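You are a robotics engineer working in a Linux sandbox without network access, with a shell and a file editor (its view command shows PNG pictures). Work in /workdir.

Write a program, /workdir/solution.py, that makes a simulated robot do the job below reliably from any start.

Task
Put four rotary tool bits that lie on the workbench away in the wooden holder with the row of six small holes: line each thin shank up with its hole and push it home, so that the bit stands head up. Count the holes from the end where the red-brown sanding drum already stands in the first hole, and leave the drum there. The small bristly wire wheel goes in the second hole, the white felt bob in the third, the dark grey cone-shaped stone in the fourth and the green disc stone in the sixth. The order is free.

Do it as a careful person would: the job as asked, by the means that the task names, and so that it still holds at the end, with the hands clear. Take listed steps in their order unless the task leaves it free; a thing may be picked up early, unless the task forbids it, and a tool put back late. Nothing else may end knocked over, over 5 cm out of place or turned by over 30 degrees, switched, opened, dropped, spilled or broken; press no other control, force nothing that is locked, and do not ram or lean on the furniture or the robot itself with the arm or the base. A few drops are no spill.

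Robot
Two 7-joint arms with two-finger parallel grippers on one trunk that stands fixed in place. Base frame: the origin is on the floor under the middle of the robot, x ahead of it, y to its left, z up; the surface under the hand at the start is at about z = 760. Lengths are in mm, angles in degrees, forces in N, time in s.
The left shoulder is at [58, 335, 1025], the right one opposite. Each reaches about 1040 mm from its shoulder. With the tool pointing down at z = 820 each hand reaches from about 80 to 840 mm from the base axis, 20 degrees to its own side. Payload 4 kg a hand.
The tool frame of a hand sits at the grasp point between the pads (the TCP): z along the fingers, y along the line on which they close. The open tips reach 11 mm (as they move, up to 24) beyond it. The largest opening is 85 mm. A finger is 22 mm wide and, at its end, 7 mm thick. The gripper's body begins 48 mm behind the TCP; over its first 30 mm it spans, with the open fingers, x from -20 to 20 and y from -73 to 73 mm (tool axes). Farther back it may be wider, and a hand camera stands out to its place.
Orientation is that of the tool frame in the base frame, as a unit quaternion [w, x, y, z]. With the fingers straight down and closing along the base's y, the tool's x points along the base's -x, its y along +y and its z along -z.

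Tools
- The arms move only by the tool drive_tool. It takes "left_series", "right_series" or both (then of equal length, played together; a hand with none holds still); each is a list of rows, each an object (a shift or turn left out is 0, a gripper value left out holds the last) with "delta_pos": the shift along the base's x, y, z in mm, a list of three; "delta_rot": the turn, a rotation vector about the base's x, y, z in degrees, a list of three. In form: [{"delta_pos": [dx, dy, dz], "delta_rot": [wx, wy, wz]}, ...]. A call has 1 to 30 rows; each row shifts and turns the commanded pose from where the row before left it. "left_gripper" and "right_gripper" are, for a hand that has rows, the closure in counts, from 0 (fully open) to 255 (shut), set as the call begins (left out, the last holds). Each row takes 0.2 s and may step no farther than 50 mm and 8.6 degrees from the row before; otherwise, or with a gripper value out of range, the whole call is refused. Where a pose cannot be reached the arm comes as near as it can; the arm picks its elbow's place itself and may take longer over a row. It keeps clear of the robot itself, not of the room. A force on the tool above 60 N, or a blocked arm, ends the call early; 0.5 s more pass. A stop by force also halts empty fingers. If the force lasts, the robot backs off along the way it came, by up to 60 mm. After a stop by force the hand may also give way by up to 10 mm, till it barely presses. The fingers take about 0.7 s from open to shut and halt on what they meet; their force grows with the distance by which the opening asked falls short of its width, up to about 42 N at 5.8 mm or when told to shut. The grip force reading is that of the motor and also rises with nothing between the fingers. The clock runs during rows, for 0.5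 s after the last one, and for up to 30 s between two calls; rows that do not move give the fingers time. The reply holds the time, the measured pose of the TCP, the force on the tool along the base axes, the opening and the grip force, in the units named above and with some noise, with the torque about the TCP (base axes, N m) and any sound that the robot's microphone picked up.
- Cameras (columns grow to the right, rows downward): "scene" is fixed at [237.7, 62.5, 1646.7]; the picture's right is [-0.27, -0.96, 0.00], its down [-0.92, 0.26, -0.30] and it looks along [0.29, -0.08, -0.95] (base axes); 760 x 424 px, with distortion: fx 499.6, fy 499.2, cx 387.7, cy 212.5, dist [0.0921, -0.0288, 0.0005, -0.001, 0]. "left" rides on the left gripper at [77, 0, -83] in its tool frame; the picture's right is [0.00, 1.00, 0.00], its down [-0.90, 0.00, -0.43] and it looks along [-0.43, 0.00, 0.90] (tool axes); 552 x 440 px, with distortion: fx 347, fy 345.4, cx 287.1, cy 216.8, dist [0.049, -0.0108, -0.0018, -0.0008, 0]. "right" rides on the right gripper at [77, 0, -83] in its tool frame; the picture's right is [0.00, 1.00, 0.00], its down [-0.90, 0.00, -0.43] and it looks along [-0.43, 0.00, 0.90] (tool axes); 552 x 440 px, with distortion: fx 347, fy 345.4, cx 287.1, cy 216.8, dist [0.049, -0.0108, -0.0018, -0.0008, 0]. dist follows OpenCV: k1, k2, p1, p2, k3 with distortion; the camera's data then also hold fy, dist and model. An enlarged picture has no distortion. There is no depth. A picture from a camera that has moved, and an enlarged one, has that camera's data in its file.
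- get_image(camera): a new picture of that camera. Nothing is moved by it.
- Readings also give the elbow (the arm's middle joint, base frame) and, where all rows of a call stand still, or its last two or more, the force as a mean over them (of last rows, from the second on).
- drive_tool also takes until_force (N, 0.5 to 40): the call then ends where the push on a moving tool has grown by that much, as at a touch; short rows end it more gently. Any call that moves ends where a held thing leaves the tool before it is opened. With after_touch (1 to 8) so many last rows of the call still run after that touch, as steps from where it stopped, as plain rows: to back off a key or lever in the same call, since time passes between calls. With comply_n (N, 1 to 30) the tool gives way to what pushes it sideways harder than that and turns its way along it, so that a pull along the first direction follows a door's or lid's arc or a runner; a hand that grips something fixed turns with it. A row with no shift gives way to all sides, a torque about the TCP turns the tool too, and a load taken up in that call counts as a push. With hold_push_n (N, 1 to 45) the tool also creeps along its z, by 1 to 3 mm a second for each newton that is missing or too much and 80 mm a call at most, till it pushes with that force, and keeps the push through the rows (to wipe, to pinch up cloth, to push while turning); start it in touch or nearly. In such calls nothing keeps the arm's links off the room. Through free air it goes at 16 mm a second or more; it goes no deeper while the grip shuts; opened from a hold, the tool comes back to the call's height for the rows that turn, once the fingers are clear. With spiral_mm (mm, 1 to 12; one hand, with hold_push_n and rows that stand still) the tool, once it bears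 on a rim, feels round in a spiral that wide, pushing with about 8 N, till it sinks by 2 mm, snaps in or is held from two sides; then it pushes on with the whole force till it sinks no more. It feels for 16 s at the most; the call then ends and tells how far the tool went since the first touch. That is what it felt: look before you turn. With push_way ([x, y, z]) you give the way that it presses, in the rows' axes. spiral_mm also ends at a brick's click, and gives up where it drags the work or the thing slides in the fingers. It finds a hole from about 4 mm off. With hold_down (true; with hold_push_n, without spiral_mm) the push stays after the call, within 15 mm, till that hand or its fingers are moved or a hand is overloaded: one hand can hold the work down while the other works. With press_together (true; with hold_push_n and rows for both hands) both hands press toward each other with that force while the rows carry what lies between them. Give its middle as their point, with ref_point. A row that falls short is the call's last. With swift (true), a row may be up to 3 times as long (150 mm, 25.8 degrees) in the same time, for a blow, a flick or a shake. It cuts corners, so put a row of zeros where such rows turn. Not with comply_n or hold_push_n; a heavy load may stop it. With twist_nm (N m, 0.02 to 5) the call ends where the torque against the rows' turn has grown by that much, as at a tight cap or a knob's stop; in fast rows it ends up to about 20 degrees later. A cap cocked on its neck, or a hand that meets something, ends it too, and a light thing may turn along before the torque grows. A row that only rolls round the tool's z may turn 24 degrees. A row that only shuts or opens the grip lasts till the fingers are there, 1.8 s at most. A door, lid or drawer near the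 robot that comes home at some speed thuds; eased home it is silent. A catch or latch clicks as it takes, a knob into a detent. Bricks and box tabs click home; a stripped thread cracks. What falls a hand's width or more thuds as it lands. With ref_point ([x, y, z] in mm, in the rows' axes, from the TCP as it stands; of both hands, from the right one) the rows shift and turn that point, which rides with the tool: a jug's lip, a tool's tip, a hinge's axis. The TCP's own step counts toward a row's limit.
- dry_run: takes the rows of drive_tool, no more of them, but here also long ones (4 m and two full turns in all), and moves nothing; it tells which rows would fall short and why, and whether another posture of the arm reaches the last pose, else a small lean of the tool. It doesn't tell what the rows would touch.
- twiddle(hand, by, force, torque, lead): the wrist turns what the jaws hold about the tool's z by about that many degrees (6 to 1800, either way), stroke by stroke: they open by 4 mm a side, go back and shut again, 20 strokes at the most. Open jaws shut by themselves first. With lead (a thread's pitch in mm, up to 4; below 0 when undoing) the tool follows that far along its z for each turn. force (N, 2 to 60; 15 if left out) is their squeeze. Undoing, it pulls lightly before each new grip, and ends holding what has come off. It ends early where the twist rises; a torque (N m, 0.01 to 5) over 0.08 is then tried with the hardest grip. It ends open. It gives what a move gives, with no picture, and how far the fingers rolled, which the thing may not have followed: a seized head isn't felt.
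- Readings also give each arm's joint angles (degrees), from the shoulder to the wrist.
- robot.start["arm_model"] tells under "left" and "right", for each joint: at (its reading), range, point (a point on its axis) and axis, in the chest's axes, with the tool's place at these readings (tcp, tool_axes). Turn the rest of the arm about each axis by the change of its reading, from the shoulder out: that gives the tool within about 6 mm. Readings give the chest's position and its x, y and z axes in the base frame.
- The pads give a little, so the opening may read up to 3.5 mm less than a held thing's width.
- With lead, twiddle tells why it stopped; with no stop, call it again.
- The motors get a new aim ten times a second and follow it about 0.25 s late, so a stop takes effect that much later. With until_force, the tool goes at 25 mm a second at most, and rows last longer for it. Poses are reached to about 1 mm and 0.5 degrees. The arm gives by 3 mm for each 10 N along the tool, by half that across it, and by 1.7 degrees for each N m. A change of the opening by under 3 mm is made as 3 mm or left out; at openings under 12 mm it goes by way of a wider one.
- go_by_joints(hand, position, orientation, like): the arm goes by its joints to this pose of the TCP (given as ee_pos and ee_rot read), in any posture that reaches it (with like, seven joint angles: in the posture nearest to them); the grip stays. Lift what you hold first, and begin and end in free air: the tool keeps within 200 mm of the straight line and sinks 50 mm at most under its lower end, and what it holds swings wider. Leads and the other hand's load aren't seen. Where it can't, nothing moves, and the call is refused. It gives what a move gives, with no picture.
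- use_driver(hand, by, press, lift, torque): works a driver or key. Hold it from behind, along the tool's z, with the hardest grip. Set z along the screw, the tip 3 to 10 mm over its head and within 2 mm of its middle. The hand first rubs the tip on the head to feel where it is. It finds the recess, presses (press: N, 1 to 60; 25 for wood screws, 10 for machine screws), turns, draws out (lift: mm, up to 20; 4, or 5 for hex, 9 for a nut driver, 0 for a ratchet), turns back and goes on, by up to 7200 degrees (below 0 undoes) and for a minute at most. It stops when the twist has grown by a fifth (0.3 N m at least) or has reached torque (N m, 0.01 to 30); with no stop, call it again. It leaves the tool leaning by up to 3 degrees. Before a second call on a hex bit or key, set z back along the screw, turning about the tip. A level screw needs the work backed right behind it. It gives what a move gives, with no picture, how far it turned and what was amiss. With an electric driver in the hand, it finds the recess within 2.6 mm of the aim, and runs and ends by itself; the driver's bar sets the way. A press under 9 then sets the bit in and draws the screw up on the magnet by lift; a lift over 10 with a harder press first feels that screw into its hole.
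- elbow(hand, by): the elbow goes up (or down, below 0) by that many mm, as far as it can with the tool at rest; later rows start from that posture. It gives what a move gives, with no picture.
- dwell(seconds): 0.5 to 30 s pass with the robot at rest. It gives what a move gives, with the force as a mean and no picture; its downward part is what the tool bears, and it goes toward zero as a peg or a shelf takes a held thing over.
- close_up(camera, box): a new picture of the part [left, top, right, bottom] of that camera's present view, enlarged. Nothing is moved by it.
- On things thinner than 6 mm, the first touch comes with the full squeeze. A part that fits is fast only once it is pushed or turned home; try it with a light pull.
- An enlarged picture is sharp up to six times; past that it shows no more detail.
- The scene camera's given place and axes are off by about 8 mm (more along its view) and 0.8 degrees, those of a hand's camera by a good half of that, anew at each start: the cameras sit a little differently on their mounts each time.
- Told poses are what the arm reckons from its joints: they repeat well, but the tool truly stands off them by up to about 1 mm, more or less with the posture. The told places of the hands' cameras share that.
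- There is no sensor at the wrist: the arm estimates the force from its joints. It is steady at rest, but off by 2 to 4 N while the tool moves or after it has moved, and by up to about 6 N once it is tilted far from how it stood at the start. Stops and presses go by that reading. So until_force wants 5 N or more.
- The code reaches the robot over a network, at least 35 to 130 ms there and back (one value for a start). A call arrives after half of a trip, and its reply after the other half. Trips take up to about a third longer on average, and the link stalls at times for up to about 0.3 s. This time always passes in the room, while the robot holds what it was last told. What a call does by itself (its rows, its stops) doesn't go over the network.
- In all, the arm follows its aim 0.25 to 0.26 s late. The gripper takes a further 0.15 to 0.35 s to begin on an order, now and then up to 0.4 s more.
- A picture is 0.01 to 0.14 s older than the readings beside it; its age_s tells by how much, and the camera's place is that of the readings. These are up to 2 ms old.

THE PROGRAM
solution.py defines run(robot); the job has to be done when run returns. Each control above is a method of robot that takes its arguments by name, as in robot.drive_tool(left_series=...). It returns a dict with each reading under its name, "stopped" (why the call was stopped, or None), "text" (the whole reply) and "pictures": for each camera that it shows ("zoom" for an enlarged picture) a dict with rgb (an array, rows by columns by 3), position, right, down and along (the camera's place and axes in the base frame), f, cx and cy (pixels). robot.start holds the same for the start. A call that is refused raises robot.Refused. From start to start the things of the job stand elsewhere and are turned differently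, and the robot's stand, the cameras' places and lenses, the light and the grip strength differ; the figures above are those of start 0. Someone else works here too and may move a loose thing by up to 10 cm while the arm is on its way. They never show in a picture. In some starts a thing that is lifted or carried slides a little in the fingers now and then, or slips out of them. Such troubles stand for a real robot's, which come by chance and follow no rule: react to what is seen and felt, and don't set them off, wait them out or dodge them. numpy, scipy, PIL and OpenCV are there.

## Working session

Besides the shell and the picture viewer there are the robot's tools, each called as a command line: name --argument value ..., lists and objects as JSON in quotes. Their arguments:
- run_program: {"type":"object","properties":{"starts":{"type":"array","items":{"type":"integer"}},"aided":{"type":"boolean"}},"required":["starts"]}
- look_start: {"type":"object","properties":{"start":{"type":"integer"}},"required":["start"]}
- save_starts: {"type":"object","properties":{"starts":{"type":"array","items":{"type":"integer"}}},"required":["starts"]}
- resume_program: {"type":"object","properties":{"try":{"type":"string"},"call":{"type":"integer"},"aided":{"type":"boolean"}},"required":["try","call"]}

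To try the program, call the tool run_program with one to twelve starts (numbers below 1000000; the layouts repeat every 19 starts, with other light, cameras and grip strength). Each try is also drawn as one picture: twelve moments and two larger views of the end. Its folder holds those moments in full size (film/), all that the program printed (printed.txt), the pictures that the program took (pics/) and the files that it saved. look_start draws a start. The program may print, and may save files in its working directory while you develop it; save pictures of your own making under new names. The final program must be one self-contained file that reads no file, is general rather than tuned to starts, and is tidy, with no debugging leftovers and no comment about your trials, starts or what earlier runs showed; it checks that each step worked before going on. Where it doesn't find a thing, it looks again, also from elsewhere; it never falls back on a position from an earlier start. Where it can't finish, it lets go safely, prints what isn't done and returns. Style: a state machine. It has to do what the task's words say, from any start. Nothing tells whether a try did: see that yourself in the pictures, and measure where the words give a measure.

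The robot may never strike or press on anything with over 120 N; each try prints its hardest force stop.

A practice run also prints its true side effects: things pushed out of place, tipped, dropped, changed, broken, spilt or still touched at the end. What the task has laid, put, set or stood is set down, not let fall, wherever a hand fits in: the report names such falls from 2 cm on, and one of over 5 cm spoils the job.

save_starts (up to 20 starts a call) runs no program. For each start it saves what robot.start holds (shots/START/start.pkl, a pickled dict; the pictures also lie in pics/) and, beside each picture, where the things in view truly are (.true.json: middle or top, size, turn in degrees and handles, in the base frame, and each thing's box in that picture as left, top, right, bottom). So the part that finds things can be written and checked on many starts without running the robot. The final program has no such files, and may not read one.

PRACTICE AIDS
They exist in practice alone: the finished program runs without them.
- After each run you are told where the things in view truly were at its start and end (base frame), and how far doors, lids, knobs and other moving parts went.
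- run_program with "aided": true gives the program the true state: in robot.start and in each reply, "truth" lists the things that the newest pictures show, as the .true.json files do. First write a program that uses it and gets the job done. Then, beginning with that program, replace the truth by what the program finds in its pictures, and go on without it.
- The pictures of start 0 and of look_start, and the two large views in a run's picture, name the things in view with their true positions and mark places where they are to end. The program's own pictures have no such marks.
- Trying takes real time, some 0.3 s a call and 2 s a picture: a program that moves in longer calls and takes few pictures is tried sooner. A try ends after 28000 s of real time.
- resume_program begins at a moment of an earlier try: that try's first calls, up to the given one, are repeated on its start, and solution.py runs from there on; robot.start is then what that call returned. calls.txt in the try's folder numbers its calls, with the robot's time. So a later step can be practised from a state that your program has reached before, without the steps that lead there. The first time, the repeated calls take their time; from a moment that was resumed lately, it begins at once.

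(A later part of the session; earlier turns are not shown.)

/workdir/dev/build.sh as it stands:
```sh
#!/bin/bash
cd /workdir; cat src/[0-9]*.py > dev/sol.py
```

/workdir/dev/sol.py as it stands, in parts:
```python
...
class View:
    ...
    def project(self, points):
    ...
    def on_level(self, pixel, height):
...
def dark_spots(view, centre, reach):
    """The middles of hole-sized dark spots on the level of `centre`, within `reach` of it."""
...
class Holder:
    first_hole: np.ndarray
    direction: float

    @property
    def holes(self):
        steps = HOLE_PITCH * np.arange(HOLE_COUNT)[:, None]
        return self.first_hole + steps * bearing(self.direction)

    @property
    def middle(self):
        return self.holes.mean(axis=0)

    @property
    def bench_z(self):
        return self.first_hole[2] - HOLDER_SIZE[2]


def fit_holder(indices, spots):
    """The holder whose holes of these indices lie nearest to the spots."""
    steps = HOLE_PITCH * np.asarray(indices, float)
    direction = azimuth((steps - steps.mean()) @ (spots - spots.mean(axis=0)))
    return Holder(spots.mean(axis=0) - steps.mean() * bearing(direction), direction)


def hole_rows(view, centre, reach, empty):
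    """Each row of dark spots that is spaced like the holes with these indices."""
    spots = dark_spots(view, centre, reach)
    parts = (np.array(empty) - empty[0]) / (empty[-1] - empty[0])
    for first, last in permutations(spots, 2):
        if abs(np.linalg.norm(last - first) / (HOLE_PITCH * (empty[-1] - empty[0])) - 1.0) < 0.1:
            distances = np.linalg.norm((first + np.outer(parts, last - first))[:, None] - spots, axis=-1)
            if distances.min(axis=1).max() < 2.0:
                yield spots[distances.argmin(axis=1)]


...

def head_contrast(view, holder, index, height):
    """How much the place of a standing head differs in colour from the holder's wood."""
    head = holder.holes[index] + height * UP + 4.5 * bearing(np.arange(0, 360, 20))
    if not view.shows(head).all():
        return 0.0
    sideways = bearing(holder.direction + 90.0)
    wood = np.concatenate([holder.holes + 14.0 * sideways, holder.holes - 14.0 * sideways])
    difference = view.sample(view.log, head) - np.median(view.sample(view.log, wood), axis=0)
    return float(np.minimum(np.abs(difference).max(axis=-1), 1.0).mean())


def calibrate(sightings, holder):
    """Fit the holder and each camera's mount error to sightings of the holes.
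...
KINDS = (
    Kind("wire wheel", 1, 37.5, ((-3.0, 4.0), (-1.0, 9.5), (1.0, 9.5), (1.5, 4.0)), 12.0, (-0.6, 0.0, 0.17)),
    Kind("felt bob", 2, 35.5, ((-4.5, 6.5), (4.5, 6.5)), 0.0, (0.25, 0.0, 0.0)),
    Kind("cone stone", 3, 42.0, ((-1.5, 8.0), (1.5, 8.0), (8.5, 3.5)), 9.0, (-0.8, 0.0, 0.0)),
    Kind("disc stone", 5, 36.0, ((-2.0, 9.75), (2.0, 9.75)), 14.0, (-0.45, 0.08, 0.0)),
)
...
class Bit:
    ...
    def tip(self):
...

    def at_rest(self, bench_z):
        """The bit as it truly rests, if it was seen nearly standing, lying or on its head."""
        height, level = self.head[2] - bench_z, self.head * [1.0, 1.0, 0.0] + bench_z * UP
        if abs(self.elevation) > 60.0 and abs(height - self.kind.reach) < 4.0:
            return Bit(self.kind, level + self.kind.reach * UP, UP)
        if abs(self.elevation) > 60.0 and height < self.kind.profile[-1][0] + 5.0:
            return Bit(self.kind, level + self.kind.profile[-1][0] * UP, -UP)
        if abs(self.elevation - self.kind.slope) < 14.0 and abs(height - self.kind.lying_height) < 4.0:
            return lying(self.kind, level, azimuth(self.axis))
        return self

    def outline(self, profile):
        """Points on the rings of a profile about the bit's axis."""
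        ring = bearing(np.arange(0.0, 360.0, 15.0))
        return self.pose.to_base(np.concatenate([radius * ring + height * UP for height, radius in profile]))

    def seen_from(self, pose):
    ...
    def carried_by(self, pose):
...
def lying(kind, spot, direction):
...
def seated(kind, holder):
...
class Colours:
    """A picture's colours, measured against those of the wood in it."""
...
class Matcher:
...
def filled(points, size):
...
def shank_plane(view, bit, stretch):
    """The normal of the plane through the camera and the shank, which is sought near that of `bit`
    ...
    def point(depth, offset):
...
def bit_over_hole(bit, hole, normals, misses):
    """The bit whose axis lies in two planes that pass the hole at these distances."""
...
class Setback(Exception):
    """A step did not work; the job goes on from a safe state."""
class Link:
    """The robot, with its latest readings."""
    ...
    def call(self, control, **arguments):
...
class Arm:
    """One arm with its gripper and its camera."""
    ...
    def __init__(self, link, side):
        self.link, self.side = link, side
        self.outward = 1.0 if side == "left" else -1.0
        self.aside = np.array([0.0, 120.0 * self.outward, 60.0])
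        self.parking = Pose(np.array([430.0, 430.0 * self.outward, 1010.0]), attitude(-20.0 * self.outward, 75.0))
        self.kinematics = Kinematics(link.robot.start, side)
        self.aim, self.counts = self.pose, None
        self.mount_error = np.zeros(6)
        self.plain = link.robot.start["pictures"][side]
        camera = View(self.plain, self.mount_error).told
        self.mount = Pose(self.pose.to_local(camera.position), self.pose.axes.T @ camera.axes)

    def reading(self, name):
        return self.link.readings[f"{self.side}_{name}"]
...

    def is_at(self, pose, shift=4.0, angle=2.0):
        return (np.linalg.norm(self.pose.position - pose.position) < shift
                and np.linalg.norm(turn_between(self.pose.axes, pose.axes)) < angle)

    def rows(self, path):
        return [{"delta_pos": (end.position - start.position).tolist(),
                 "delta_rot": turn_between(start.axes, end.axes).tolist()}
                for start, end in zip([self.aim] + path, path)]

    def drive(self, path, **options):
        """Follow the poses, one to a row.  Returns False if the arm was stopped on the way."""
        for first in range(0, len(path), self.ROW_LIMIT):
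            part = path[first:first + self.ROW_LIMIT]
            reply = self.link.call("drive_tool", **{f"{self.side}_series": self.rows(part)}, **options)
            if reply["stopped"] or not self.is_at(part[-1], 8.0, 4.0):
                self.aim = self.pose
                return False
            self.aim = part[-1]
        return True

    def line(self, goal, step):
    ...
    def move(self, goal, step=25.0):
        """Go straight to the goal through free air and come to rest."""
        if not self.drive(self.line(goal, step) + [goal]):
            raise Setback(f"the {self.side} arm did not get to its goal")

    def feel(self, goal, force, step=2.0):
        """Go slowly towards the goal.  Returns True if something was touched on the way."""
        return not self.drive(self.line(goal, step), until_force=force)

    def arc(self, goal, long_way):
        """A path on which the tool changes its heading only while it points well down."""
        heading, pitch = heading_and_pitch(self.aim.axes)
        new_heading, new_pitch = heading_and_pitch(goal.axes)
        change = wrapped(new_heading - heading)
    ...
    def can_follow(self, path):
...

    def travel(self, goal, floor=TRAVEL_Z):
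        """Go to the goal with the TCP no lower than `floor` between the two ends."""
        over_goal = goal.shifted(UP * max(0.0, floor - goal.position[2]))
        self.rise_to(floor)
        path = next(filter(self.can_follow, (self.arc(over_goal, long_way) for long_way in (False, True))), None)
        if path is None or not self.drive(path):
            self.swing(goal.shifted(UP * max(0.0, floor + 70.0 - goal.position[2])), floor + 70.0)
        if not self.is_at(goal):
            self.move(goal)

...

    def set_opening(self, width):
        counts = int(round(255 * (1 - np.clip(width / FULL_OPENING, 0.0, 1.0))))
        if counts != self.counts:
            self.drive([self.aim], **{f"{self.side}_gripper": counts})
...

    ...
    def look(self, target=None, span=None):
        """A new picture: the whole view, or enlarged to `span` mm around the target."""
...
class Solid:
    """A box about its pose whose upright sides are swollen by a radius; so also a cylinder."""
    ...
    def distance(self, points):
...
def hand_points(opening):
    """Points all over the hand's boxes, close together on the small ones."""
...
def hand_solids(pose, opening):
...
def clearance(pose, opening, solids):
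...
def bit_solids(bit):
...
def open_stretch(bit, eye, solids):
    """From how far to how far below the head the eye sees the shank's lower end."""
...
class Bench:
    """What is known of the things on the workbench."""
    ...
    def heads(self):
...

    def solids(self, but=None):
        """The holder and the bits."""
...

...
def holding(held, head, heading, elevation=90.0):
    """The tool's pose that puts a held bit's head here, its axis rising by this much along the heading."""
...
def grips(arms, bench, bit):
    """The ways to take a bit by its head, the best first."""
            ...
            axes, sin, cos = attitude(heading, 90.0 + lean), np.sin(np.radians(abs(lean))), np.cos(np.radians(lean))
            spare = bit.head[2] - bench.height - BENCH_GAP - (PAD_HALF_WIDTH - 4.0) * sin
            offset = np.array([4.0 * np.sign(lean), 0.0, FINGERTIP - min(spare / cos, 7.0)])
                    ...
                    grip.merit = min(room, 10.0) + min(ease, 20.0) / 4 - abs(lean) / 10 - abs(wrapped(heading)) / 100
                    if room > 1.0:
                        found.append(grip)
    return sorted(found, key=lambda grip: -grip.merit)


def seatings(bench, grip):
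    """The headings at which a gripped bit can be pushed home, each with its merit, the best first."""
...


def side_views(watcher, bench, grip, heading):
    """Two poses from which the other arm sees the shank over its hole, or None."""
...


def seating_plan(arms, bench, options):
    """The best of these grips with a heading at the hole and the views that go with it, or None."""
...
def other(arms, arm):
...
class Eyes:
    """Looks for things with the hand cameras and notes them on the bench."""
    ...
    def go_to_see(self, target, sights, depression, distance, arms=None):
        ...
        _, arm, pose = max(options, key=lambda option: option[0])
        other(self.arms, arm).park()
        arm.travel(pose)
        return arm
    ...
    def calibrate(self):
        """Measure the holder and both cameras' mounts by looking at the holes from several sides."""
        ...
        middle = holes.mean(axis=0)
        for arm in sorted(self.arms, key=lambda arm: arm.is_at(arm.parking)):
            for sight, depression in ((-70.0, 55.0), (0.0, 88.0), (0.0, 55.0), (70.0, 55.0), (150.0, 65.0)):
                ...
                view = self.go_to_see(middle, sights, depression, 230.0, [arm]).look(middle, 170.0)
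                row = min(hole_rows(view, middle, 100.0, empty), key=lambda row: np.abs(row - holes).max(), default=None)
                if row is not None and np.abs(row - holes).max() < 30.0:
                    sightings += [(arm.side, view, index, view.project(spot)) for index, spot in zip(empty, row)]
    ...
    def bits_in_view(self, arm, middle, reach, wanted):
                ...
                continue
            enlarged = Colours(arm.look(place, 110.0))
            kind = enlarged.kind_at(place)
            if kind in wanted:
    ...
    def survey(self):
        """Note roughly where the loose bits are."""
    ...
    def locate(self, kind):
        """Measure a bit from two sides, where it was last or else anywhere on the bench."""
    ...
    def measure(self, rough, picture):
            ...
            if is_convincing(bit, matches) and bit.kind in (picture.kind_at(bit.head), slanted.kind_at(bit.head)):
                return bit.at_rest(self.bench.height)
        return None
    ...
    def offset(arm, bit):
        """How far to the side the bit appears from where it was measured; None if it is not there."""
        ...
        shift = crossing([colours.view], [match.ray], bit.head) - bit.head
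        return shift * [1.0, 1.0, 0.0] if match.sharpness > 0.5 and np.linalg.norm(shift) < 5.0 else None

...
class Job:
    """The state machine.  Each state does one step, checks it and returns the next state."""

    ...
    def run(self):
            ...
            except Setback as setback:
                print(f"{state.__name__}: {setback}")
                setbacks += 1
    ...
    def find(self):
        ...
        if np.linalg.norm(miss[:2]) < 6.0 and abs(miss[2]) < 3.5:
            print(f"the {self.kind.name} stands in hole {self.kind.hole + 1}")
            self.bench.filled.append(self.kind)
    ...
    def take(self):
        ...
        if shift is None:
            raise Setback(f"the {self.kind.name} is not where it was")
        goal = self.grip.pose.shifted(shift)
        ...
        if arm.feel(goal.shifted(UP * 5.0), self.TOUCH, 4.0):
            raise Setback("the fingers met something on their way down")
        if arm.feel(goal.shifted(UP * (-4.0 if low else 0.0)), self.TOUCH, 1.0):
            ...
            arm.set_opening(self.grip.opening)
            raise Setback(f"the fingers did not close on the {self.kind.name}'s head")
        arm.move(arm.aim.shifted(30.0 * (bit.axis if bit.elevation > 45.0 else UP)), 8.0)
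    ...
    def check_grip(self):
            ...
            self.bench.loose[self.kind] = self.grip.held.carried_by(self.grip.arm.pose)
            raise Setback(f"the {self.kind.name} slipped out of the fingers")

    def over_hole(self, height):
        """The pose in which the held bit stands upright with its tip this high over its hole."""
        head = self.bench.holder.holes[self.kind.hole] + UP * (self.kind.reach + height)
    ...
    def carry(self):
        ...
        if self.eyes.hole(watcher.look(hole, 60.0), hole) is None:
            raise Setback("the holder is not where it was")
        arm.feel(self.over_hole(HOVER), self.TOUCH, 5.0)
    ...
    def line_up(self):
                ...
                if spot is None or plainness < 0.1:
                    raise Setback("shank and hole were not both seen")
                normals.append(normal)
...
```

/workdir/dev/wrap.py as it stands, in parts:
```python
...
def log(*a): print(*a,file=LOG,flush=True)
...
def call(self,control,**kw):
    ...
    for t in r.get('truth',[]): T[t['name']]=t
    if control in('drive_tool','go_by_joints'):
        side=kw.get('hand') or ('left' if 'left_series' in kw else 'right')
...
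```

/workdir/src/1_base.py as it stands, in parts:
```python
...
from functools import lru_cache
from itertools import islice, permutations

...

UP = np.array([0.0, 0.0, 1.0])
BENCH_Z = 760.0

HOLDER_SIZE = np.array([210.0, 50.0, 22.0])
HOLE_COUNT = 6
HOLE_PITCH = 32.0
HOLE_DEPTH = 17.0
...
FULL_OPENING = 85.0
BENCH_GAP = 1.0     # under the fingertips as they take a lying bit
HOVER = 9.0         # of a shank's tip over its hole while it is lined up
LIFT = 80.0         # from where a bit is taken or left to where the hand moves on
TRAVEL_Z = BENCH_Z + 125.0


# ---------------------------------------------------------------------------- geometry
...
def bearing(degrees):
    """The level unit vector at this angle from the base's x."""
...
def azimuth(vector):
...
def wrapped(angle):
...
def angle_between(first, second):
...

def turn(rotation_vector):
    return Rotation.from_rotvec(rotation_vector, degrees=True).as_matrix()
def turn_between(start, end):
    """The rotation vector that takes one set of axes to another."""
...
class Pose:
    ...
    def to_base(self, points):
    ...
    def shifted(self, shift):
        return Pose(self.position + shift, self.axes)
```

View /workdir/my/shk.png

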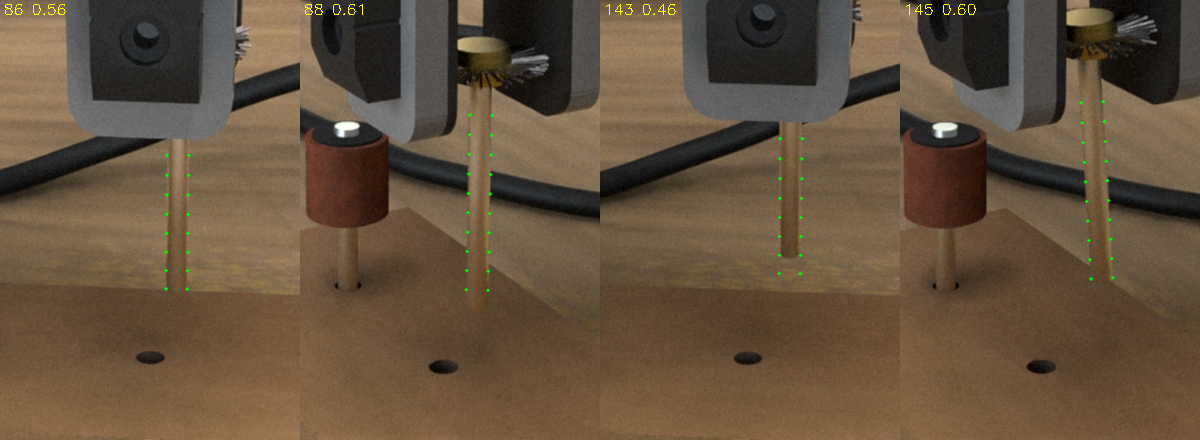

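```bash
cd /workdir && python - <<'EOF'
import re
def sub(path, old, new, count=1):
    s=open(path).read(); assert s.count(old)>=1, (path, old[:60]); open(path,'w').write(s.replace(old,new,count))

sub('src/1_base.py','HOVER = 9.0         #','HOVER = 11.0        #')
sub('src/1_base.py','TRAVEL_Z = BENCH_Z + 125.0\n','TRAVEL_Z = BENCH_Z + 125.0\nSWING_Z = BENCH_Z + 250.0\n')
sub('src/1_base.py','''def turn(rotation_vector):''','''def capped(vector, length):
    return vector * min(1.0, length / (np.linalg.norm(vector) + 1e-9))


def turn(rotation_vector):''')
sub('src/1_base.py','''        return Pose(self.position + shift, self.axes)
''','''        return Pose(self.position + shift, self.axes)

    def raised_to(self, height):
        return self.shifted(UP * max(0.0, height - self.position[2]))

    def is_near(self, other, shift=4.0, angle=2.0):
        return (np.linalg.norm(self.position - other.position) < shift
                and np.linalg.norm(turn_between(self.axes, other.axes)) < angle)
''')
sub('src/1_base.py','UP = np.array([0.0, 0.0, 1.0])\n','UP = np.array([0.0, 0.0, 1.0])\nLEVEL = np.array([1.0, 1.0, 0.0])\n')

# holder finding
s=open('src/2_view.py').read()
a=s.index('def hole_rows'); b=s.index('def head_contrast')
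s=s[:a]+'''def hole_rows(spots, indices):
    """Each row of these spots that is spaced like the holes with these indices."""
    parts = (np.array(indices) - indices[0]) / (indices[-1] - indices[0])
    for first, last in permutations(spots, 2):
        if abs(np.linalg.norm(last - first) / (HOLE_PITCH * (indices[-1] - indices[0])) - 1.0) < 0.1:
            distances = np.linalg.norm((first + np.outer(parts, last - first))[:, None] - spots, axis=-1)
            if distances.min(axis=1).max() < 2.0:
                yield spots[distances.argmin(axis=1)]


def possible_holders(spots, indices):
    """Each holder whose holes of these indices appear as some of the spots."""
    if len(indices) > 1:
        return [fit_holder(indices, row) for row in hole_rows(spots, indices)]
    return [Holder(spot - HOLE_PITCH * indices[0] * bearing(direction), direction)
            for spot in spots for direction in np.arange(-180.0, 180.0)]


def find_holder(view, centre, reach, heads):
    """The holder as a row of dark spots and standing heads; None if it is not seen.

    `heads` maps the index of each filled hole to the height of its head over the holder.
    One of the other holes may be covered.
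    """
    spots, empty = dark_spots(view, centre, reach), [index for index in range(HOLE_COUNT) if index not in heads]
    for count in range(len(empty), max(len(empty) - 2, 0), -1):
        found = []
        for indices in combinations(empty, count):
            for holder in possible_holders(spots, indices):
                marks = [head_contrast(view, holder, index, height) for index, height in heads.items()]
                if min(marks) > 0.25:
                    found.append((sum(marks), holder))
        if found:
            return max(found, key=lambda option: option[0])[1]
    return None


'''+s[b:]
open('src/2_view.py','w').write(s)
sub('src/1_base.py','from itertools import islice, permutations','from itertools import combinations, islice, permutations')

# at_rest
s=open('src/3_bits.py').read()
a=s.index('    def at_rest'); b=s.index('    def outline')
s=s[:a]+'''    def at_rest(self, level):
        """The bit as it truly rests on or in a surface this high, if it was seen nearly upright or lying."""
        height, spot, crown = self.head[2] - level, self.head * LEVEL + level * UP, self.kind.profile[-1][0]
        if abs(self.elevation) > 60.0 and height < crown + 5.0:
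            return Bit(self.kind, spot + crown * UP, -UP)
        if abs(self.elevation) > 60.0:
            return Bit(self.kind, spot + UP * (self.kind.reach if height > self.kind.reach - 4.0 else height), UP)
        if abs(self.elevation - self.kind.slope) < 14.0 and abs(height - self.kind.lying_height) < 4.0:
            return lying(self.kind, spot, azimuth(self.axis))
        return self

'''+s[b:]
open('src/3_bits.py','w').write(s)

# arm
s=open('src/5_arm.py').read()
a=s.index('    def is_at'); b=s.index('    def rows')
s=s[:a]+s[b:]
s=s.replace("not self.is_at(part[-1], 8.0, 4.0)","not self.pose.is_near(part[-1], 8.0, 4.0)")
s=s.replace('''            raise Setback(f"the {self.side} arm did not get to its goal")

    def feel''','''            raise Setback(f"the {self.side} arm did not get to its goal")
        self.settle()

    def settle(self):
        """The commanded pose is not told, so in free air its estimate is drawn towards the measured one."""
        pose = self.pose
        self.aim = Pose(pose.position + capped(0.7 * (self.aim.position - pose.position), 0.8),
                        turn(capped(0.7 * turn_between(pose.axes, self.aim.axes), 0.4)) @ pose.axes)

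    def feel''')
a=s.index('    def travel'); b=s.index('    def set_opening')
s=s[:a]+'''    def travel(self, goal):
        """Go to the goal by a way that lies well above the things on the bench."""
        self.rise_to(TRAVEL_Z)
        arcs = (self.arc(goal.raised_to(TRAVEL_Z), long_way) for long_way in (False, True))
        path = next(filter(self.can_follow, arcs), None)
        if path is None or not self.drive(path):
            self.swing(goal.raised_to(SWING_Z))
        self.settle()
        if not self.pose.is_near(goal):
            self.move(goal)

    def rise_to(self, height):
        if self.aim.position[2] < height - 2.0:
            self.drive(self.line(self.aim.raised_to(height), 25.0))

    def swing(self, goal):
        """Go to the goal by the joints, into a posture that leaves them room."""
        self.rise_to(SWING_Z)
        arguments = {"hand": self.side, "position": goal.position.tolist(),
                     "orientation": np.roll(Rotation.from_matrix(goal.axes).as_quat(), 1).tolist()}
        posture = self.kinematics.posture(goal)
        if posture is not None:
            arguments["like"] = posture.tolist()
        self.link.call("go_by_joints", **arguments)
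        self.aim = self.pose
        if not self.pose.is_near(goal):
            raise Setback(f"the {self.side} arm did not get to its goal")

    def untwist(self):
        """Turn the wrist back if it has flipped over."""
        if abs(self.reading("joint angles")[4]) > 110.0:
            self.swing(self.aim.raised_to(SWING_Z))

    def park(self):
        if not self.is_parked:
            self.travel(self.parking)
            self.untwist()

    def come_in(self, goal):
        """Go to a pose close to the other hand: straight from a like one, else from this arm's own side."""
        if not (self.pose.is_near(goal, 200.0, 75.0) and self.can_follow(self.line(goal, 25.0))):
            self.back_out()
            self.travel(goal.shifted(self.aside))
        self.move(goal)

    def back_out(self):
        if not self.is_parked:
            self.drive(self.line(self.aim.shifted(self.aside), 25.0))

'''+s[b:]
s=s.replace('''    def rows(self, path):''','''    @property
    def is_parked(self):
        return self.pose.is_near(self.parking)

    def rows(self, path):''')
s=s.replace("np.array([430.0, 430.0 * self.outward, 1010.0])","np.array([430.0, 430.0 * self.outward, SWING_Z])")
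s=s.replace('''self.mount_error)


    def vantages''','''self.mount_error)

    def vantages''')
open('src/5_arm.py','w').write(s)

# room
s=open('src/6_room.py').read()
a=s.index('    def solids')
s=s[:a]+'''    @property
    def block(self):
        middle = self.holder.middle - UP * HOLDER_SIZE[2] / 2
        return Solid(Pose(middle, turn(UP * self.holder.direction)), HOLDER_SIZE / 2)

    def solids(self, but=None):
        """The holder and the bits."""
        bits = [seated(kind, self.holder) for kind in self.filled]
        bits += [bit for kind, bit in self.loose.items() if kind is not but]
        return [self.block] + [solid for bit in bits for solid in bit_solids(bit)]

    def support(self, point):
        """The height of the surface under a point."""
        over_holder = self.block.distance(point * LEVEL + UP * self.block.pose.position[2]) < 0.5
        return self.height + HOLDER_SIZE[2] * over_holder

    def headroom(self, pose, opening):
        """How far the hand's lowest part is over the bench."""
        return pose.to_base(hand_points(round(opening)))[:, 2].min() - self.height

    def is_home(self, bit):
        miss = bit.head - seated(bit.kind, self.holder).head
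        return bit.elevation > 80.0 and np.linalg.norm(miss[:2]) < 7.0 and abs(miss[2]) < 3.5
'''
open('src/6_room.py','w').write(s)

# plan
s=open('src/7_plan.py').read()
s=s.replace("spare = bit.head[2] - bench.height - BENCH_GAP","spare = bit.head[2] - bench.support(bit.head) - BENCH_GAP")
s=s.replace("                    if room > 1.0:\n                        found.append(grip)","                    if room > 0.5:\n                        found.append(grip)")
a=s.index('def seatings'); b=s.index('def side_views')
s=s[:a]+'''def seating_merit(bench, grip, heading):
    """How well a gripped bit can be pushed home at this heading; None if not at all."""
    pose = holding(grip.held, seated(grip.held.kind, bench.holder).head, heading)
    ease = min(grip.arm.kinematics.ease(pose), grip.arm.kinematics.ease(pose.shifted(UP * LIFT)))
    if ease < 6.0 or bench.headroom(pose, grip.opening) < 15.0:
        return None
    room = min(clearance(pose.shifted(UP * rise), grip.opening, bench.solids(but=grip.held.kind)) for rise in (0, 8))
    aside = abs(wrapped(heading - bench.holder.direction - 180.0))
    return 2 * min(room, 3.0) + min(ease, 20.0) / 4 - aside / 30 if room > 1.0 else None


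def seatings(bench, grip):
    """The headings at which a gripped bit can be pushed home, each with its merit, the best first."""
    options = [(heading, seating_merit(bench, grip, heading))
               for heading in bench.holder.direction + np.arange(0.0, 360.0, 10.0)]
    return sorted((option for option in options if option[1] is not None), key=lambda option: -option[1])


'''+s[b:]
open('src/7_plan.py','w').write(s)

# eyes
s=open('src/8_eyes.py').read()
s=s.replace('''        other(self.arms, arm).park()
        arm.travel(pose)''','''        if other(self.arms, arm).opening > FULL_OPENING - 5.0:
            other(self.arms, arm).park()
        arm.travel(pose)''')
s=s.replace("key=lambda arm: arm.is_at(arm.parking)","key=lambda arm: arm.is_parked")
s=s.replace('''                row = min(hole_rows(view, middle, 100.0, empty), key=lambda row: np.abs(row - holes).max(), default=None)
''','''                rows = hole_rows(dark_spots(view, middle, 100.0), empty)
                row = min(rows, key=lambda row: np.abs(row - holes).max(), default=None)
''')
s=s.replace('''            enlarged = Colours(arm.look(place, 110.0))
''','''            raised = colours.view.on_level(colours.view.project(place), place[2] + HOLDER_SIZE[2])
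            place = raised if self.bench.support(raised) > self.bench.height else place
            enlarged = Colours(arm.look(place, 110.0))
''')
s=s.replace("bit.at_rest(self.bench.height)","bit.at_rest(self.bench.support(bit.head))")
s=s.replace("shift * [1.0, 1.0, 0.0]","shift * LEVEL")
open('src/8_eyes.py','w').write(s)
EOF
cat > src/9_job.py <<'EOF'


# ---------------------------------------------------------------------------- the job

class Job:
    """The state machine.  Each state does one step, checks it and returns the next state."""

    TRIES_PER_BIT = 9
    SETBACK_LIMIT = 40
    TOUCH = 6.0
    PUSH = 12.0
    RIM_ZONE = 7.0      # a shank that stops less deep than this stands on the hole's rim

    def __init__(self, robot):
        link = Link(robot)
        self.arms = [Arm(link, "left"), Arm(link, "right")]
        self.bench = Bench()
        self.eyes = Eyes(self.arms, self.bench)
        self.calibrated = False
        self.tries = Counter()
        self.failed_grips = []
        self.kind = self.grip = self.heading = self.views = None
        self.attempts = 0

    def run(self):
        state, setbacks = self.prepare, 0
        while state is not None:
            try:
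                state = state()
            except Setback as setback:
                print(f"{state.__name__}: {setback}")
                setbacks += 1
                state = self.recover if setbacks < self.SETBACK_LIMIT else None

    @property
    def arm(self):
        return self.grip.arm

    @property
    def watcher(self):
        return other(self.arms, self.grip.arm)

    @property
    def hole(self):
        return self.bench.holder.holes[self.kind.hole]

    @property
    def carried(self):
        return self.grip.held.carried_by(self.arm.pose)

    @property
    def tip_height(self):
        return self.carried.tip[2] - self.hole[2]

    @property
    def is_holding(self):
        return self.grip is not None and 2.0 < self.arm.opening < self.grip.opening - 6.0

    def check_grip(self):
        if not self.is_holding:
            self.bench.loose[self.kind] = self.carried
            raise Setback(f"the {self.kind.name} slipped out of the fingers")

    def over_hole(self, height):
        """The pose in which the held bit stands upright with its tip this high over its hole."""
        return holding(self.grip.held, self.hole + UP * (self.kind.reach + height), self.heading)

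    def prepare(self):
        for arm in self.arms:
            arm.set_opening(FULL_OPENING)
        self.eyes.find_holder()
        self.eyes.calibrate()
        self.calibrated = True
        self.eyes.survey()
        return self.choose

    def choose(self):
        left = [kind for kind in KINDS if kind not in self.bench.filled and self.tries[kind] < self.TRIES_PER_BIT]
        if not left:
            return self.finish
        self.kind = min(left, key=lambda kind: self.tries[kind] // 5)
        self.tries[self.kind] += 1
        return self.find

    def find(self):
        bit = self.eyes.locate(self.kind)
        if self.bench.is_home(bit):
            print(f"the {self.kind.name} stands in hole {self.kind.hole + 1}")
            self.bench.filled.append(self.kind)
            del self.bench.loose[self.kind]
            return self.choose
        options = grips(self.arms, self.bench, bit)
        for grip in options:
            grip.merit -= 5.0 * sum(grip.pose.is_near(failed, 10.0, 12.0) for failed in self.failed_grips)
        plan = seating_plan(self.arms, self.bench, sorted(options, key=lambda grip: -grip.merit))
        if plan is None:
            raise Setback("no plan")
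        self.grip, self.heading, self.views = plan
        return self.take

    def take(self):
        arm, bit = self.arm, self.bench.loose[self.kind]
        self.failed_grips.append(self.grip.pose)
        self.watcher.park()
        arm.untwist()
        arm.travel(self.grip.pose.shifted(UP * LIFT))
        shift = self.eyes.offset(arm, bit)
        if shift is None:
            raise Setback(f"the {self.kind.name} is not where it was")
        goal = self.grip.pose.shifted(shift)
        arm.set_opening(self.grip.opening)
        arm.move(goal.shifted(UP * 45.0))
        if arm.feel(goal.shifted(UP * 5.0), self.TOUCH, 4.0):
            raise Setback("the fingers met something on their way down")
        low = self.bench.headroom(goal, self.grip.opening) < BENCH_GAP + 2.5
        if arm.feel(goal.shifted(UP * (-4.0 if low else 0.0)), self.TOUCH, 1.0):
            arm.move(Pose(np.append(goal.position[:2], arm.pose.position[2] + BENCH_GAP), goal.axes))
        arm.set_opening(0.0)
        if abs(arm.opening - (2 * self.kind.radius - 1.5)) > 4.0:
            arm.set_opening(self.grip.opening)
            raise Setback(f"the fingers did not close on the {self.kind.name}'s head")
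        arm.move(arm.aim.shifted(UP * 30.0), 8.0)
        self.check_grip()
        self.attempts = 0
        return self.carry

    def carry(self):
        self.arm.travel(self.over_hole(LIFT - HOLE_DEPTH))
        self.check_grip()
        self.watcher.come_in(self.views[0])
        if self.eyes.hole(self.watcher.look(self.hole, 60.0), self.hole) is None:
            raise Setback("the holder is not where it was")
        if self.arm.feel(self.over_hole(HOVER), self.TOUCH, 5.0):
            self.note_touch()
        self.arm.move(self.over_hole(HOVER))
        return self.line_up

    def note_touch(self):
        """The tip stands on the holder, which tells how far the bit has slid in the fingers."""
        bit = self.carried
        self.grip.held = Bit(bit.kind, bit.head - UP * (self.tip_height + 1.0), bit.axis).seen_from(self.arm.pose)

    def line_up(self):
        for _ in range(4):
            self.check_grip()
            expected, normals, misses = self.carried, [], []
            for pose in self.views:
                if not self.watcher.pose.is_near(pose):
                    self.watcher.come_in(pose)
                view = self.watcher.look(self.hole + UP * (HOVER + self.kind.reach) / 2, 65.0)
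                stretch = open_stretch(expected, view.camera.position, hand_solids(self.arm.pose, self.arm.opening))
                normal, plainness = shank_plane(view, expected, stretch)
                spot = self.eyes.hole(view, self.hole)
                if spot is None or plainness < 0.2:
                    raise Setback("shank and hole were not both seen")
                normals.append(normal)
                misses.append(normal @ (view.camera.position - spot))
            self.views.reverse()
            seen = bit_over_hole(expected, self.hole, normals, misses)
            self.grip.held = seen.seen_from(self.arm.pose)
            if seating_merit(self.bench, self.grip, self.heading) is None:
                raise Setback(f"the {self.kind.name} has turned in the fingers")
            self.arm.move(self.over_hole(HOVER))
            if angle_between(seen.axis, UP) < 2.5 and np.linalg.norm(seen.tip - expected.tip) < 1.5:
                return self.push_home
        raise Setback("the shank could not be lined up")

    def push_home(self):
        arm = self.arm
        self.attempts += 1
        for _ in range(4):
            arm.feel(self.over_hole(-HOLE_DEPTH - 4.0), self.TOUCH, 1.5)
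            if self.tip_height < -self.RIM_ZONE:
                arm.feel(arm.aim.shifted(-UP * (self.tip_height + HOLE_DEPTH + 6.0)), self.PUSH, 1.0)
                self.check_grip()
                return self.let_go
            pressed = arm.aim.shifted(-0.7 * UP)
            centred = pressed.shifted((self.hole - self.carried.tip) * LEVEL)
            arm.drive([pressed] + [pressed.shifted((centred.position - pressed.position) * part)
                                   for part in (1 / 3, 2 / 3, 1.0, 1.0)])
        arm.move(arm.aim.shifted(UP * HOVER), 5.0)
        if self.attempts % 3:
            return self.line_up
        raise Setback("the shank does not go into its hole")

    def let_go(self):
        self.arm.set_opening(self.grip.opening)
        self.bench.loose[self.kind] = seated(self.kind, self.bench.holder)
        self.arm.move(self.arm.aim.shifted(UP * 30.0), 8.0)
        self.clear()
        return self.find

    def clear(self):
        """Take the watching hand away and the other one up."""
        self.watcher.back_out()
        self.watcher.park()
        self.arm.rise_to(TRAVEL_Z)
        if not self.is_holding:
            self.arm.set_opening(FULL_OPENING)
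            self.grip = None

    def recover(self):
        if self.grip is not None:
            self.clear()
        if self.grip is not None:
            return self.replan
        if not self.calibrated:
            return self.prepare
        self.eyes.find_holder()
        return self.choose

    def replan(self):
        return None

    def finish(self):
        for arm in self.arms:
            arm.park()


def run(robot):
    Job(robot).run()
EOF
cat >> dev/wrap.py <<'EOF'
_boh=sol.bit_over_hole
def boh(bit,hole,normals,misses):
    s=_boh(bit,hole,normals,misses); log('  seen dhead',s.head-bit.head,'dtip',s.tip-bit.tip,'tip',s.tip-hole,'tilt %.1f'%angle_between(s.axis,UP),'plain',[round(r['res'][1],2) for r in REC[-2:]]); return s
sol.bit_over_hole=boh
_fh=sol.find_holder
def fh(view,centre,reach,heads):
    h=_fh(view,centre,reach,heads); log('  holder',h,None if h is None else [round(head_contrast(view,h,i,z),2) for i,z in heads.items()]); return h
sol.find_holder=fh
import functools
def state(name):
    f=getattr(Job,name)
    @functools.wraps(f)
    def g(self):
        log('==',name,self.kind.name if self.kind else '', ('tip %s'%(self.carried.tip-self.hole)) if name in('push_home','let_go') else '')
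        return f(self)
    setattr(Job,name,g)
for n in 'prepare find take carry line_up push_home let_go recover replan set_down nudge inspect finish give_up'.split():
    if hasattr(Job,n): state(n)
EOF
cat > solution.py <<'EOF'
import sys; sys.path.insert(0,'/workdir/dev')
import wrap
from sol import run
EOF
bash dev/build.sh; cd dev; python -c "import sol"; python t7.py | head -8
```

```text
0 wire wheel left [ 0. 90.] [-0.  0. 17.] ins [90. 90.] room 13.7 [([-175.0, 120.0], 60, 48), ([-120.0, 146.0], 37, 33)] 1.2s
0 felt bob right [-90. 115.] [ 4.  -0.  21.2] ins [90. 25.] room 3.7 [([120.0, 146.0], 32, 43), ([170.0, 120.0], 25, 22)] 0.9s
0 cone stone right [  0. 100.] [ 4.    0.   17.99] ins [90. 19.] room 8.9 [([120.0, 146.0], 31, 40), ([155.0, 120.0], 26, 25)] 0.9s
0 disc stone right [  0. 100.] [ 4.  0. 17.] ins [90. 24.] room 2.6 [([120.0, 146.0], 30, 36), ([150.0, 130.0], 23, 20)] 0.8s
1 wire wheel left [ 0. 90.] [-0.  0. 17.] ins [90. 90.] room 13.7 [([-120.0, 146.0], 22, 24), ([-60.0, 120.0], 21, 23)] 1.5s
1 felt bob right [-90. 115.] [ 4.  -0.  21.2] ins [90. 25.] room 3.7 [([60.0, 120.0], 26, 22), ([120.0, 146.0], 21, 27)] 1.0s
1 cone stone right [  0. 100.] [ 4.    0.   17.99] ins [90. 19.] room 8.9 [([60.0, 120.0], 24, 23), ([120.0, 146.0], 21, 25)] 0.9s
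1 disc stone right [  0. 100.] [ 4.  0. 17.] ins [90. 24.] room 2.6 [([60.0, 120.0], 18, 22), ([120.0, 146.0], 23, 23)] 0.9sException ignored on flushing sys.stdout:
BrokenPipeError: [Errno 32] Broken pipe
```

run_program --starts '[0]'

```text
start 0: the program ran to its end; ended at 103 s after 83 calls; force stops 0; side effects: bit wire is still touched; picture: runs/015_start0/film.png
truly, at the start (base frame, mm): wire brush wheel middle [463.0, 25.0, 779.0], turned -126.0 degrees; bit holder second hole top [640.0, 148.0, 765.0], turned -90.0 degrees; felt polishing bob middle [520.0, 120.0, 766.0], turned 0.0 degrees; bit holder third hole top [640.0, 116.0, 765.0], turned -90.0 degrees; cone grinding stone middle [555.0, 0.0, 765.0], turned -90.0 degrees; bit holder fourth hole top [640.0, 84.0, 765.0], turned -90.0 degrees; disc grinding stone middle [598.0, -120.0, 766.0], turned -90.0 degrees; bit holder sixth hole top [640.0, 20.0, 765.0], turned -90.0 degrees; sanding drum middle [640.0, 180.0, 786.0], turned -90.0 degrees; bit holder middle [640.0, 100.0, 771.0], turned -90.0 degrees; engraving burr middle [529.0, -400.0, 762.0], turned -90.0 degrees; wood scrap middle [705.0, -220.0, 769.0], turned -70.0 degrees; drill bit middle [571.0, -410.0, 761.0], turned -90.0 degrees; pine offcut middle [710.0, -360.0, 769.0], turned -87.0 degrees; pencil middle [480.0, -500.0, 764.0], turned -90.0 degrees; depth guide thumb screw middle [839.0, -102.0, 819.0], turned to 0.0 degrees (shut 0.0, open 180.0)
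truly, at the end (base frame, mm): wire brush wheel middle [641.0, 148.0, 866.0], turned -36.0 degrees; bit holder second hole top [640.0, 148.0, 765.0], turned -90.0 degrees; felt polishing bob middle [520.0, 120.0, 766.0], turned 0.0 degrees; bit holder third hole top [640.0, 116.0, 765.0], turned -90.0 degrees; cone grinding stone middle [555.0, 0.0, 765.0], turned -90.0 degrees; bit holder fourth hole top [640.0, 84.0, 765.0], turned -90.0 degrees; disc grinding stone middle [598.0, -120.0, 766.0], turned -90.0 degrees; bit holder sixth hole top [640.0, 20.0, 765.0], turned -90.0 degrees; sanding drum middle [640.0, 180.0, 786.0], turned -90.0 degrees; bit holder middle [640.0, 100.0, 771.0], turned -90.0 degrees; rotary tool speed dial middle [804.0, 39.0, 816.0], turned to 120.0 degrees (shut 0.0, open 180.0); rotary tool power switch middle [812.0, 6.0, 815.0], slid to 0.0 (shut 0.0, open 13.0); rotary tool middle [813.0, 3.0, 786.0], turned -166.0 degrees; pencil middle [480.0, -500.0, 764.0], turned -90.0 degrees; engraving burr middle [529.0, -400.0, 762.0], turned -90.0 degrees; drill bit middle [571.0, -410.0, 761.0], turned -90.0 degrees
truly, parts that move: depth guide thumb screw turns from 0 (shut) to 180 (open) degrees: 0 at the start, 0 to 0 on the way, 0 at the end; rotary tool power switch slides from 0 (shut) to 13 (open) mm: 0 at the start, 0 to 0 on the way, 0 at the end; rotary tool speed dial turns from 0 (shut) to 180 (open) degrees: 120 at the start, 120 to 120 on the way, 120 at the end; shaft lock button slides from 0 (shut) to 3 (open) mm: -0 at the start, -0 to -0 on the way, -0 at the end; g clamp screw bar turns from 0 (shut) to -200 (open) degrees: 0 at the start, 0 to 0 on the way, 0 at the end; g clamp pad slides from -39 (shut) to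 39 (open) mm: 0 at the start, 0 to 0 on the way, 0 at the end
carry: go_by_joints was refused: it found no way there; nothing moved
```

```bash
cd /workdir && cat runs/015_start0/log.txt | cut -c1-260 | tail -48
```

```text
43 t49.2 drive l 2 {} [558.3 -14.4 885. ] [50. 45.] gap 85.3 F [ 0.9 -1.2  2.4] J [  56   56    3   63 -138  -78   60]  
45 t51.8 drive l 10 {} [678.6  75.5 892.9] [-10.  79.] gap 85.3 F [ 0.1 -0.6  0.9] J [   5   56  -46   60 -135  -68  143]  
46 close_up {'camera': 'left', 'box': [123, 154, 452, 416]}
  cal 45 (Holder(first_hole=array([640.96, 179.91, 782.55]), direction=np.float64(-90.07841999686245)), {'left': array([-0.47, -4.28,  4.04,  0.18,  0.36,  0.51]), 'right': array([ 1.39,  3.12,  1.32,  0.14,  0.16, -0.16])}, 0.667482756085132)
48 t54.6 drive l 9 {} [ 444.2  -56.4 1057.9] [-0. 77.] gap 85.3 F [-0.8 -2.1  1.5] J [  24   34  -49   70 -143  -82  109]  
49 close_up {'camera': 'left', 'box': [0, 0, 552, 440]}
50 close_up {'camera': 'left', 'box': [158, 15, 297, 125]}
  fit cone stone 1 [570.1   -2.19 780.19] az 0 el 10 ['0.84 0.69']
51 close_up {'camera': 'left', 'box': [141, 127, 271, 230]}
  fit wire wheel 1 [462.1   28.1  781.25] az 152 el -68 ['0.90 0.35']
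52 close_up {'camera': 'left', 'box': [274, 0, 415, 113]}
  fit disc stone 1 [ 612.82 -118.25  780.83] az 0 el 14 ['0.85 0.77']
53 close_up {'camera': 'left', 'box': [247, 198, 371, 296]}
54 close_up {'camera': 'left', 'box': [206, 200, 330, 298]}
55 close_up {'camera': 'left', 'box': [165, 199, 288, 298]}
56 close_up {'camera': 'left', 'box': [63, 71, 198, 178]}
  fit felt bob 1 [520.01  97.48 779.51] az -91 el -8 ['0.88 0.60']
57 close_up {'camera': 'left', 'box': [338, 198, 461, 296]}
58 close_up {'camera': 'left', 'box': [89, 202, 213, 300]}
== find wire wheel 
60 t59.4 drive l 6 {} [392.8  30.1 918.1] [-0. 77.] gap 85.3 F [-0.7 -0.4  1.8] J [  15   30  -47  106 -139  -54   98]  
61 close_up {'camera': 'left', 'box': [0, 0, 552, 440]}
62 close_up {'camera': 'left', 'box': [180, 35, 395, 206]}
  fit wire wheel 1 [464.06  24.63 780.64] az -161 el -79 ['0.81 0.69']
63 dry left hand would fall short: row 13, 14, 15, 16, 17, 18, 19 (row 13: joint 6, 7 at its end (1 is at the shoulder); short by 3.0 mm and 6.0 degrees; another posture of the arm reaches the last pose)
65 t66.3 drive l 28 {} [438.8   8.1 888.3] [-150.   99.] gap 85.3 F [ 1.6 -0.5  1.8] J [  40   33  -10   93 -162  -54  -89]  
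66 close_up {'camera': 'left', 'box': [174, 128, 402, 310]}
  fit wire wheel 2 [463.54  25.   797.35] az 45 el 86 ['0.92 0.44', '0.91 0.01']
== take wire wheel 
67 t70.5 drive l 5 {} [ 439.     8.7 1009.1] [-150.   99.] gap 85.3 F [1.1 0.  0.5] J [  38   26  -13   81 -164  -72  -84]  
68 t84.2 go_by l 0 {'hand': 'left'} [ 439.3    8.7 1010.5] [-150.  100.] gap 85.3 F [-0.3 -0.3  1.6] J [ 59  26  21  82   0  71 109]  
70 t88.9 drive l 20 {} [463.9  25.6 894.1] [-0. 90.] gap 85.3 F [ 0.7 -1.6  0.5] J [ 67  42  51  89 -35  66  -8]  
71 close_up {'camera': 'left', 'box': [172, 122, 400, 303]}
  offset [-0.    0.01  0.  ] 0.91 0.00
72 t90.5 drive l 1 {'left_gripper': 162} [464.   25.5 894.4] [-0. 90.] gap 30.9 F [ 0.6 -1.6  0.4] J [ 67  42  51  89 -35  66  -8]  
73 t91.7 drive l 3 {} [463.5  25.7 859.2] [-0. 90.] gap 30.9 F [ 1.  -0.5  1.6] J [ 66  44  49  91 -37  61  -6]  
74 t94.3 drive l 10 {'until_force': 6.0} [463.3  25.7 819.5] [-0. 90.] gap 30.9 F [0.1 0.  0.7] J [ 65  48  47  94 -40  57  -4]  
75 t96.0 drive l 6 {'until_force': 6.0} [463.7  25.7 814.3] [-0. 90.] gap 30.9 F [ 0.5 -0.2  1.6] J [ 64  48  47  94 -41  56  -3]  
76 t97.4 drive l 1 {'left_gripper': 255} [463.7  25.8 814.3] [-0. 90.] gap 18.4 F [ 0.5 -0.2  1.6] J [ 64  48  47  94 -41  56  -3]  
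77 t99.0 drive l 5 {} [463.6  25.  844.6] [-0. 90.] gap 18.4 F [0.1 0.5 1.5] J [ 65  46  48  92 -38  60  -5]  
== carry wire wheel 
78 t99.9 drive l 2 {} [463.4  25.9 884.6] [-0. 90.] gap 18.4 F [-0.4  0.2  0.2] J [ 66  43  51  89 -36  65  -7]  
80 t103.2 drive l 13 {} [640.6 148.7 900.2] [90. 90.] gap 18.4 F [0.1 0.1 0.4] J [ 43  59  65  62 -51  86 -78]  
81 dry right hand would fall short: row 24 (row 24: the arm would meet the other arm; short by 8.0 mm and 3.0 degrees; no clear posture reaches the last pose from here; it does with the tool turned by [8.0, 
82 dry right hand would fall short: row 27, 28 (row 27: the arm would meet the other arm; short by 6.0 mm and 3.0 degrees; no clear posture reaches the last pose from here; it does with the tool turned by [8
## carry: go_by_joints was refused: it found no way there; nothing moved
== recover wire wheel 
== replan wire wheel 
```

```bash
cd /workdir && python - <<'EOF'
def sub(path, old, new, count=1):
    s=open(path).read(); assert s.count(old)>=1, (path, old[:60]); open(path,'w').write(s.replace(old,new,count))
sub('src/5_arm.py','''            self.swing(goal.raised_to(SWING_Z))
        self.settle()
''','''            self.swing(goal.raised_to(SWING_Z))
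        self.raise_elbow()
        self.settle()
''')
sub('src/5_arm.py','''    def untwist(self):''','''    def raise_elbow(self):
        """Take the elbow out of the other arm's way if it has sunk inwards."""
        if self.reading("joint angles")[2] > 10.0:
            self.link.call("elbow", hand=self.side, by=300.0)

    def untwist(self):''')
sub('dev/wrap.py',"if control in('drive_tool','go_by_joints'):","if control in('drive_tool','go_by_joints','elbow'):")
EOF
bash dev/build.sh
```

```text
(no output)
```

run_program --starts '[0]'

```text
start 0: the program ran to its end; ended at 496 s after 350 calls; force stops 0; side effects: none; picture: runs/016_start0/film.png
truly, at the start (base frame, mm): wire brush wheel middle [463.0, 25.0, 779.0], turned -126.0 degrees; bit holder second hole top [640.0, 148.0, 765.0], turned -90.0 degrees; felt polishing bob middle [520.0, 120.0, 766.0], turned 0.0 degrees; bit holder third hole top [640.0, 116.0, 765.0], turned -90.0 degrees; cone grinding stone middle [555.0, 0.0, 765.0], turned -90.0 degrees; bit holder fourth hole top [640.0, 84.0, 765.0], turned -90.0 degrees; disc grinding stone middle [598.0, -120.0, 766.0], turned -90.0 degrees; bit holder sixth hole top [640.0, 20.0, 765.0], turned -90.0 degrees; sanding drum middle [640.0, 180.0, 786.0], turned -90.0 degrees; bit holder middle [640.0, 100.0, 771.0], turned -90.0 degrees; engraving burr middle [529.0, -400.0, 762.0], turned -90.0 degrees; wood scrap middle [705.0, -220.0, 769.0], turned -70.0 degrees; drill bit middle [571.0, -410.0, 761.0], turned -90.0 degrees; pine offcut middle [710.0, -360.0, 769.0], turned -87.0 degrees; pencil middle [480.0, -500.0, 764.0], turned -90.0 degrees; depth guide thumb screw middle [839.0, -102.0, 819.0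], turned to 0.0 degrees (shut 0.0, open 180.0)
truly, at the end (base frame, mm): wire brush wheel middle [640.0, 148.0, 784.0], turned -36.0 degrees; bit holder second hole top [640.0, 148.0, 765.0], turned -90.0 degrees; felt polishing bob middle [640.0, 116.0, 785.0], turned 180.0 degrees; bit holder third hole top [640.0, 116.0, 765.0], turned -90.0 degrees; cone grinding stone middle [641.0, 84.0, 790.0], turned -4.0 degrees; bit holder fourth hole top [640.0, 84.0, 765.0], turned -90.0 degrees; disc grinding stone middle [639.0, 21.0, 784.0], turned 8.0 degrees; bit holder sixth hole top [640.0, 20.0, 765.0], turned -90.0 degrees; pencil middle [480.0, -500.0, 764.0], turned -90.0 degrees; engraving burr middle [529.0, -400.0, 762.0], turned -90.0 degrees; drill bit middle [571.0, -410.0, 761.0], turned -90.0 degrees; g clamp screw bar middle [693.0, -534.0, 771.0], turned to 0.0 degrees (shut 0.0, open -200.0); pine offcut middle [710.0, -360.0, 769.0], turned -87.0 degrees; sanding drum middle [640.0, 180.0, 786.0], turned -90.0 degrees; g clamp pad middle [693.0, -609.0, 771.0], slid to 0.0 (shut -39.0, open 39.0); rotary tool cord middle [776.0, 447.0, 767.0]
truly, parts that move: depth guide thumb screw turns from 0 (shut) to 180 (open) degrees: 0 at the start, 0 to 0 on the way, 0 at the end; rotary tool power switch slides from 0 (shut) to 13 (open) mm: 0 at the start, 0 to 0 on the way, 0 at the end; rotary tool speed dial turns from 0 (shut) to 180 (open) degrees: 120 at the start, 120 to 120 on the way, 120 at the end; shaft lock button slides from 0 (shut) to 3 (open) mm: -0 at the start, -0 to -0 on the way, -0 at the end; g clamp screw bar turns from 0 (shut) to -200 (open) degrees: 0 at the start, 0 to 0 on the way, 0 at the end; g clamp pad slides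 from -39 (shut) to 39 (open) mm: 0 at the start, 0 to 0 on the way, 0 at the end; depth guide bell slides from 0 (shut) to 12 (open) mm: -0 at the start, -0 to -0 on the way, -0 at the end
the wire wheel stands in hole 2
the felt bob stands in hole 3
take: go_by_joints was refused: it found no way there; nothing moved
take: go_by_joints was refused: it found no way there; nothing moved
take: go_by_joints was refused: it found no way there; nothing moved
take: go_by_joints was refused: it found no way there; nothing moved
take: go_by_joints was refused: it found no way there; nothing moved
the disc stone stands in hole 6
the cone stone stands in hole 4
```

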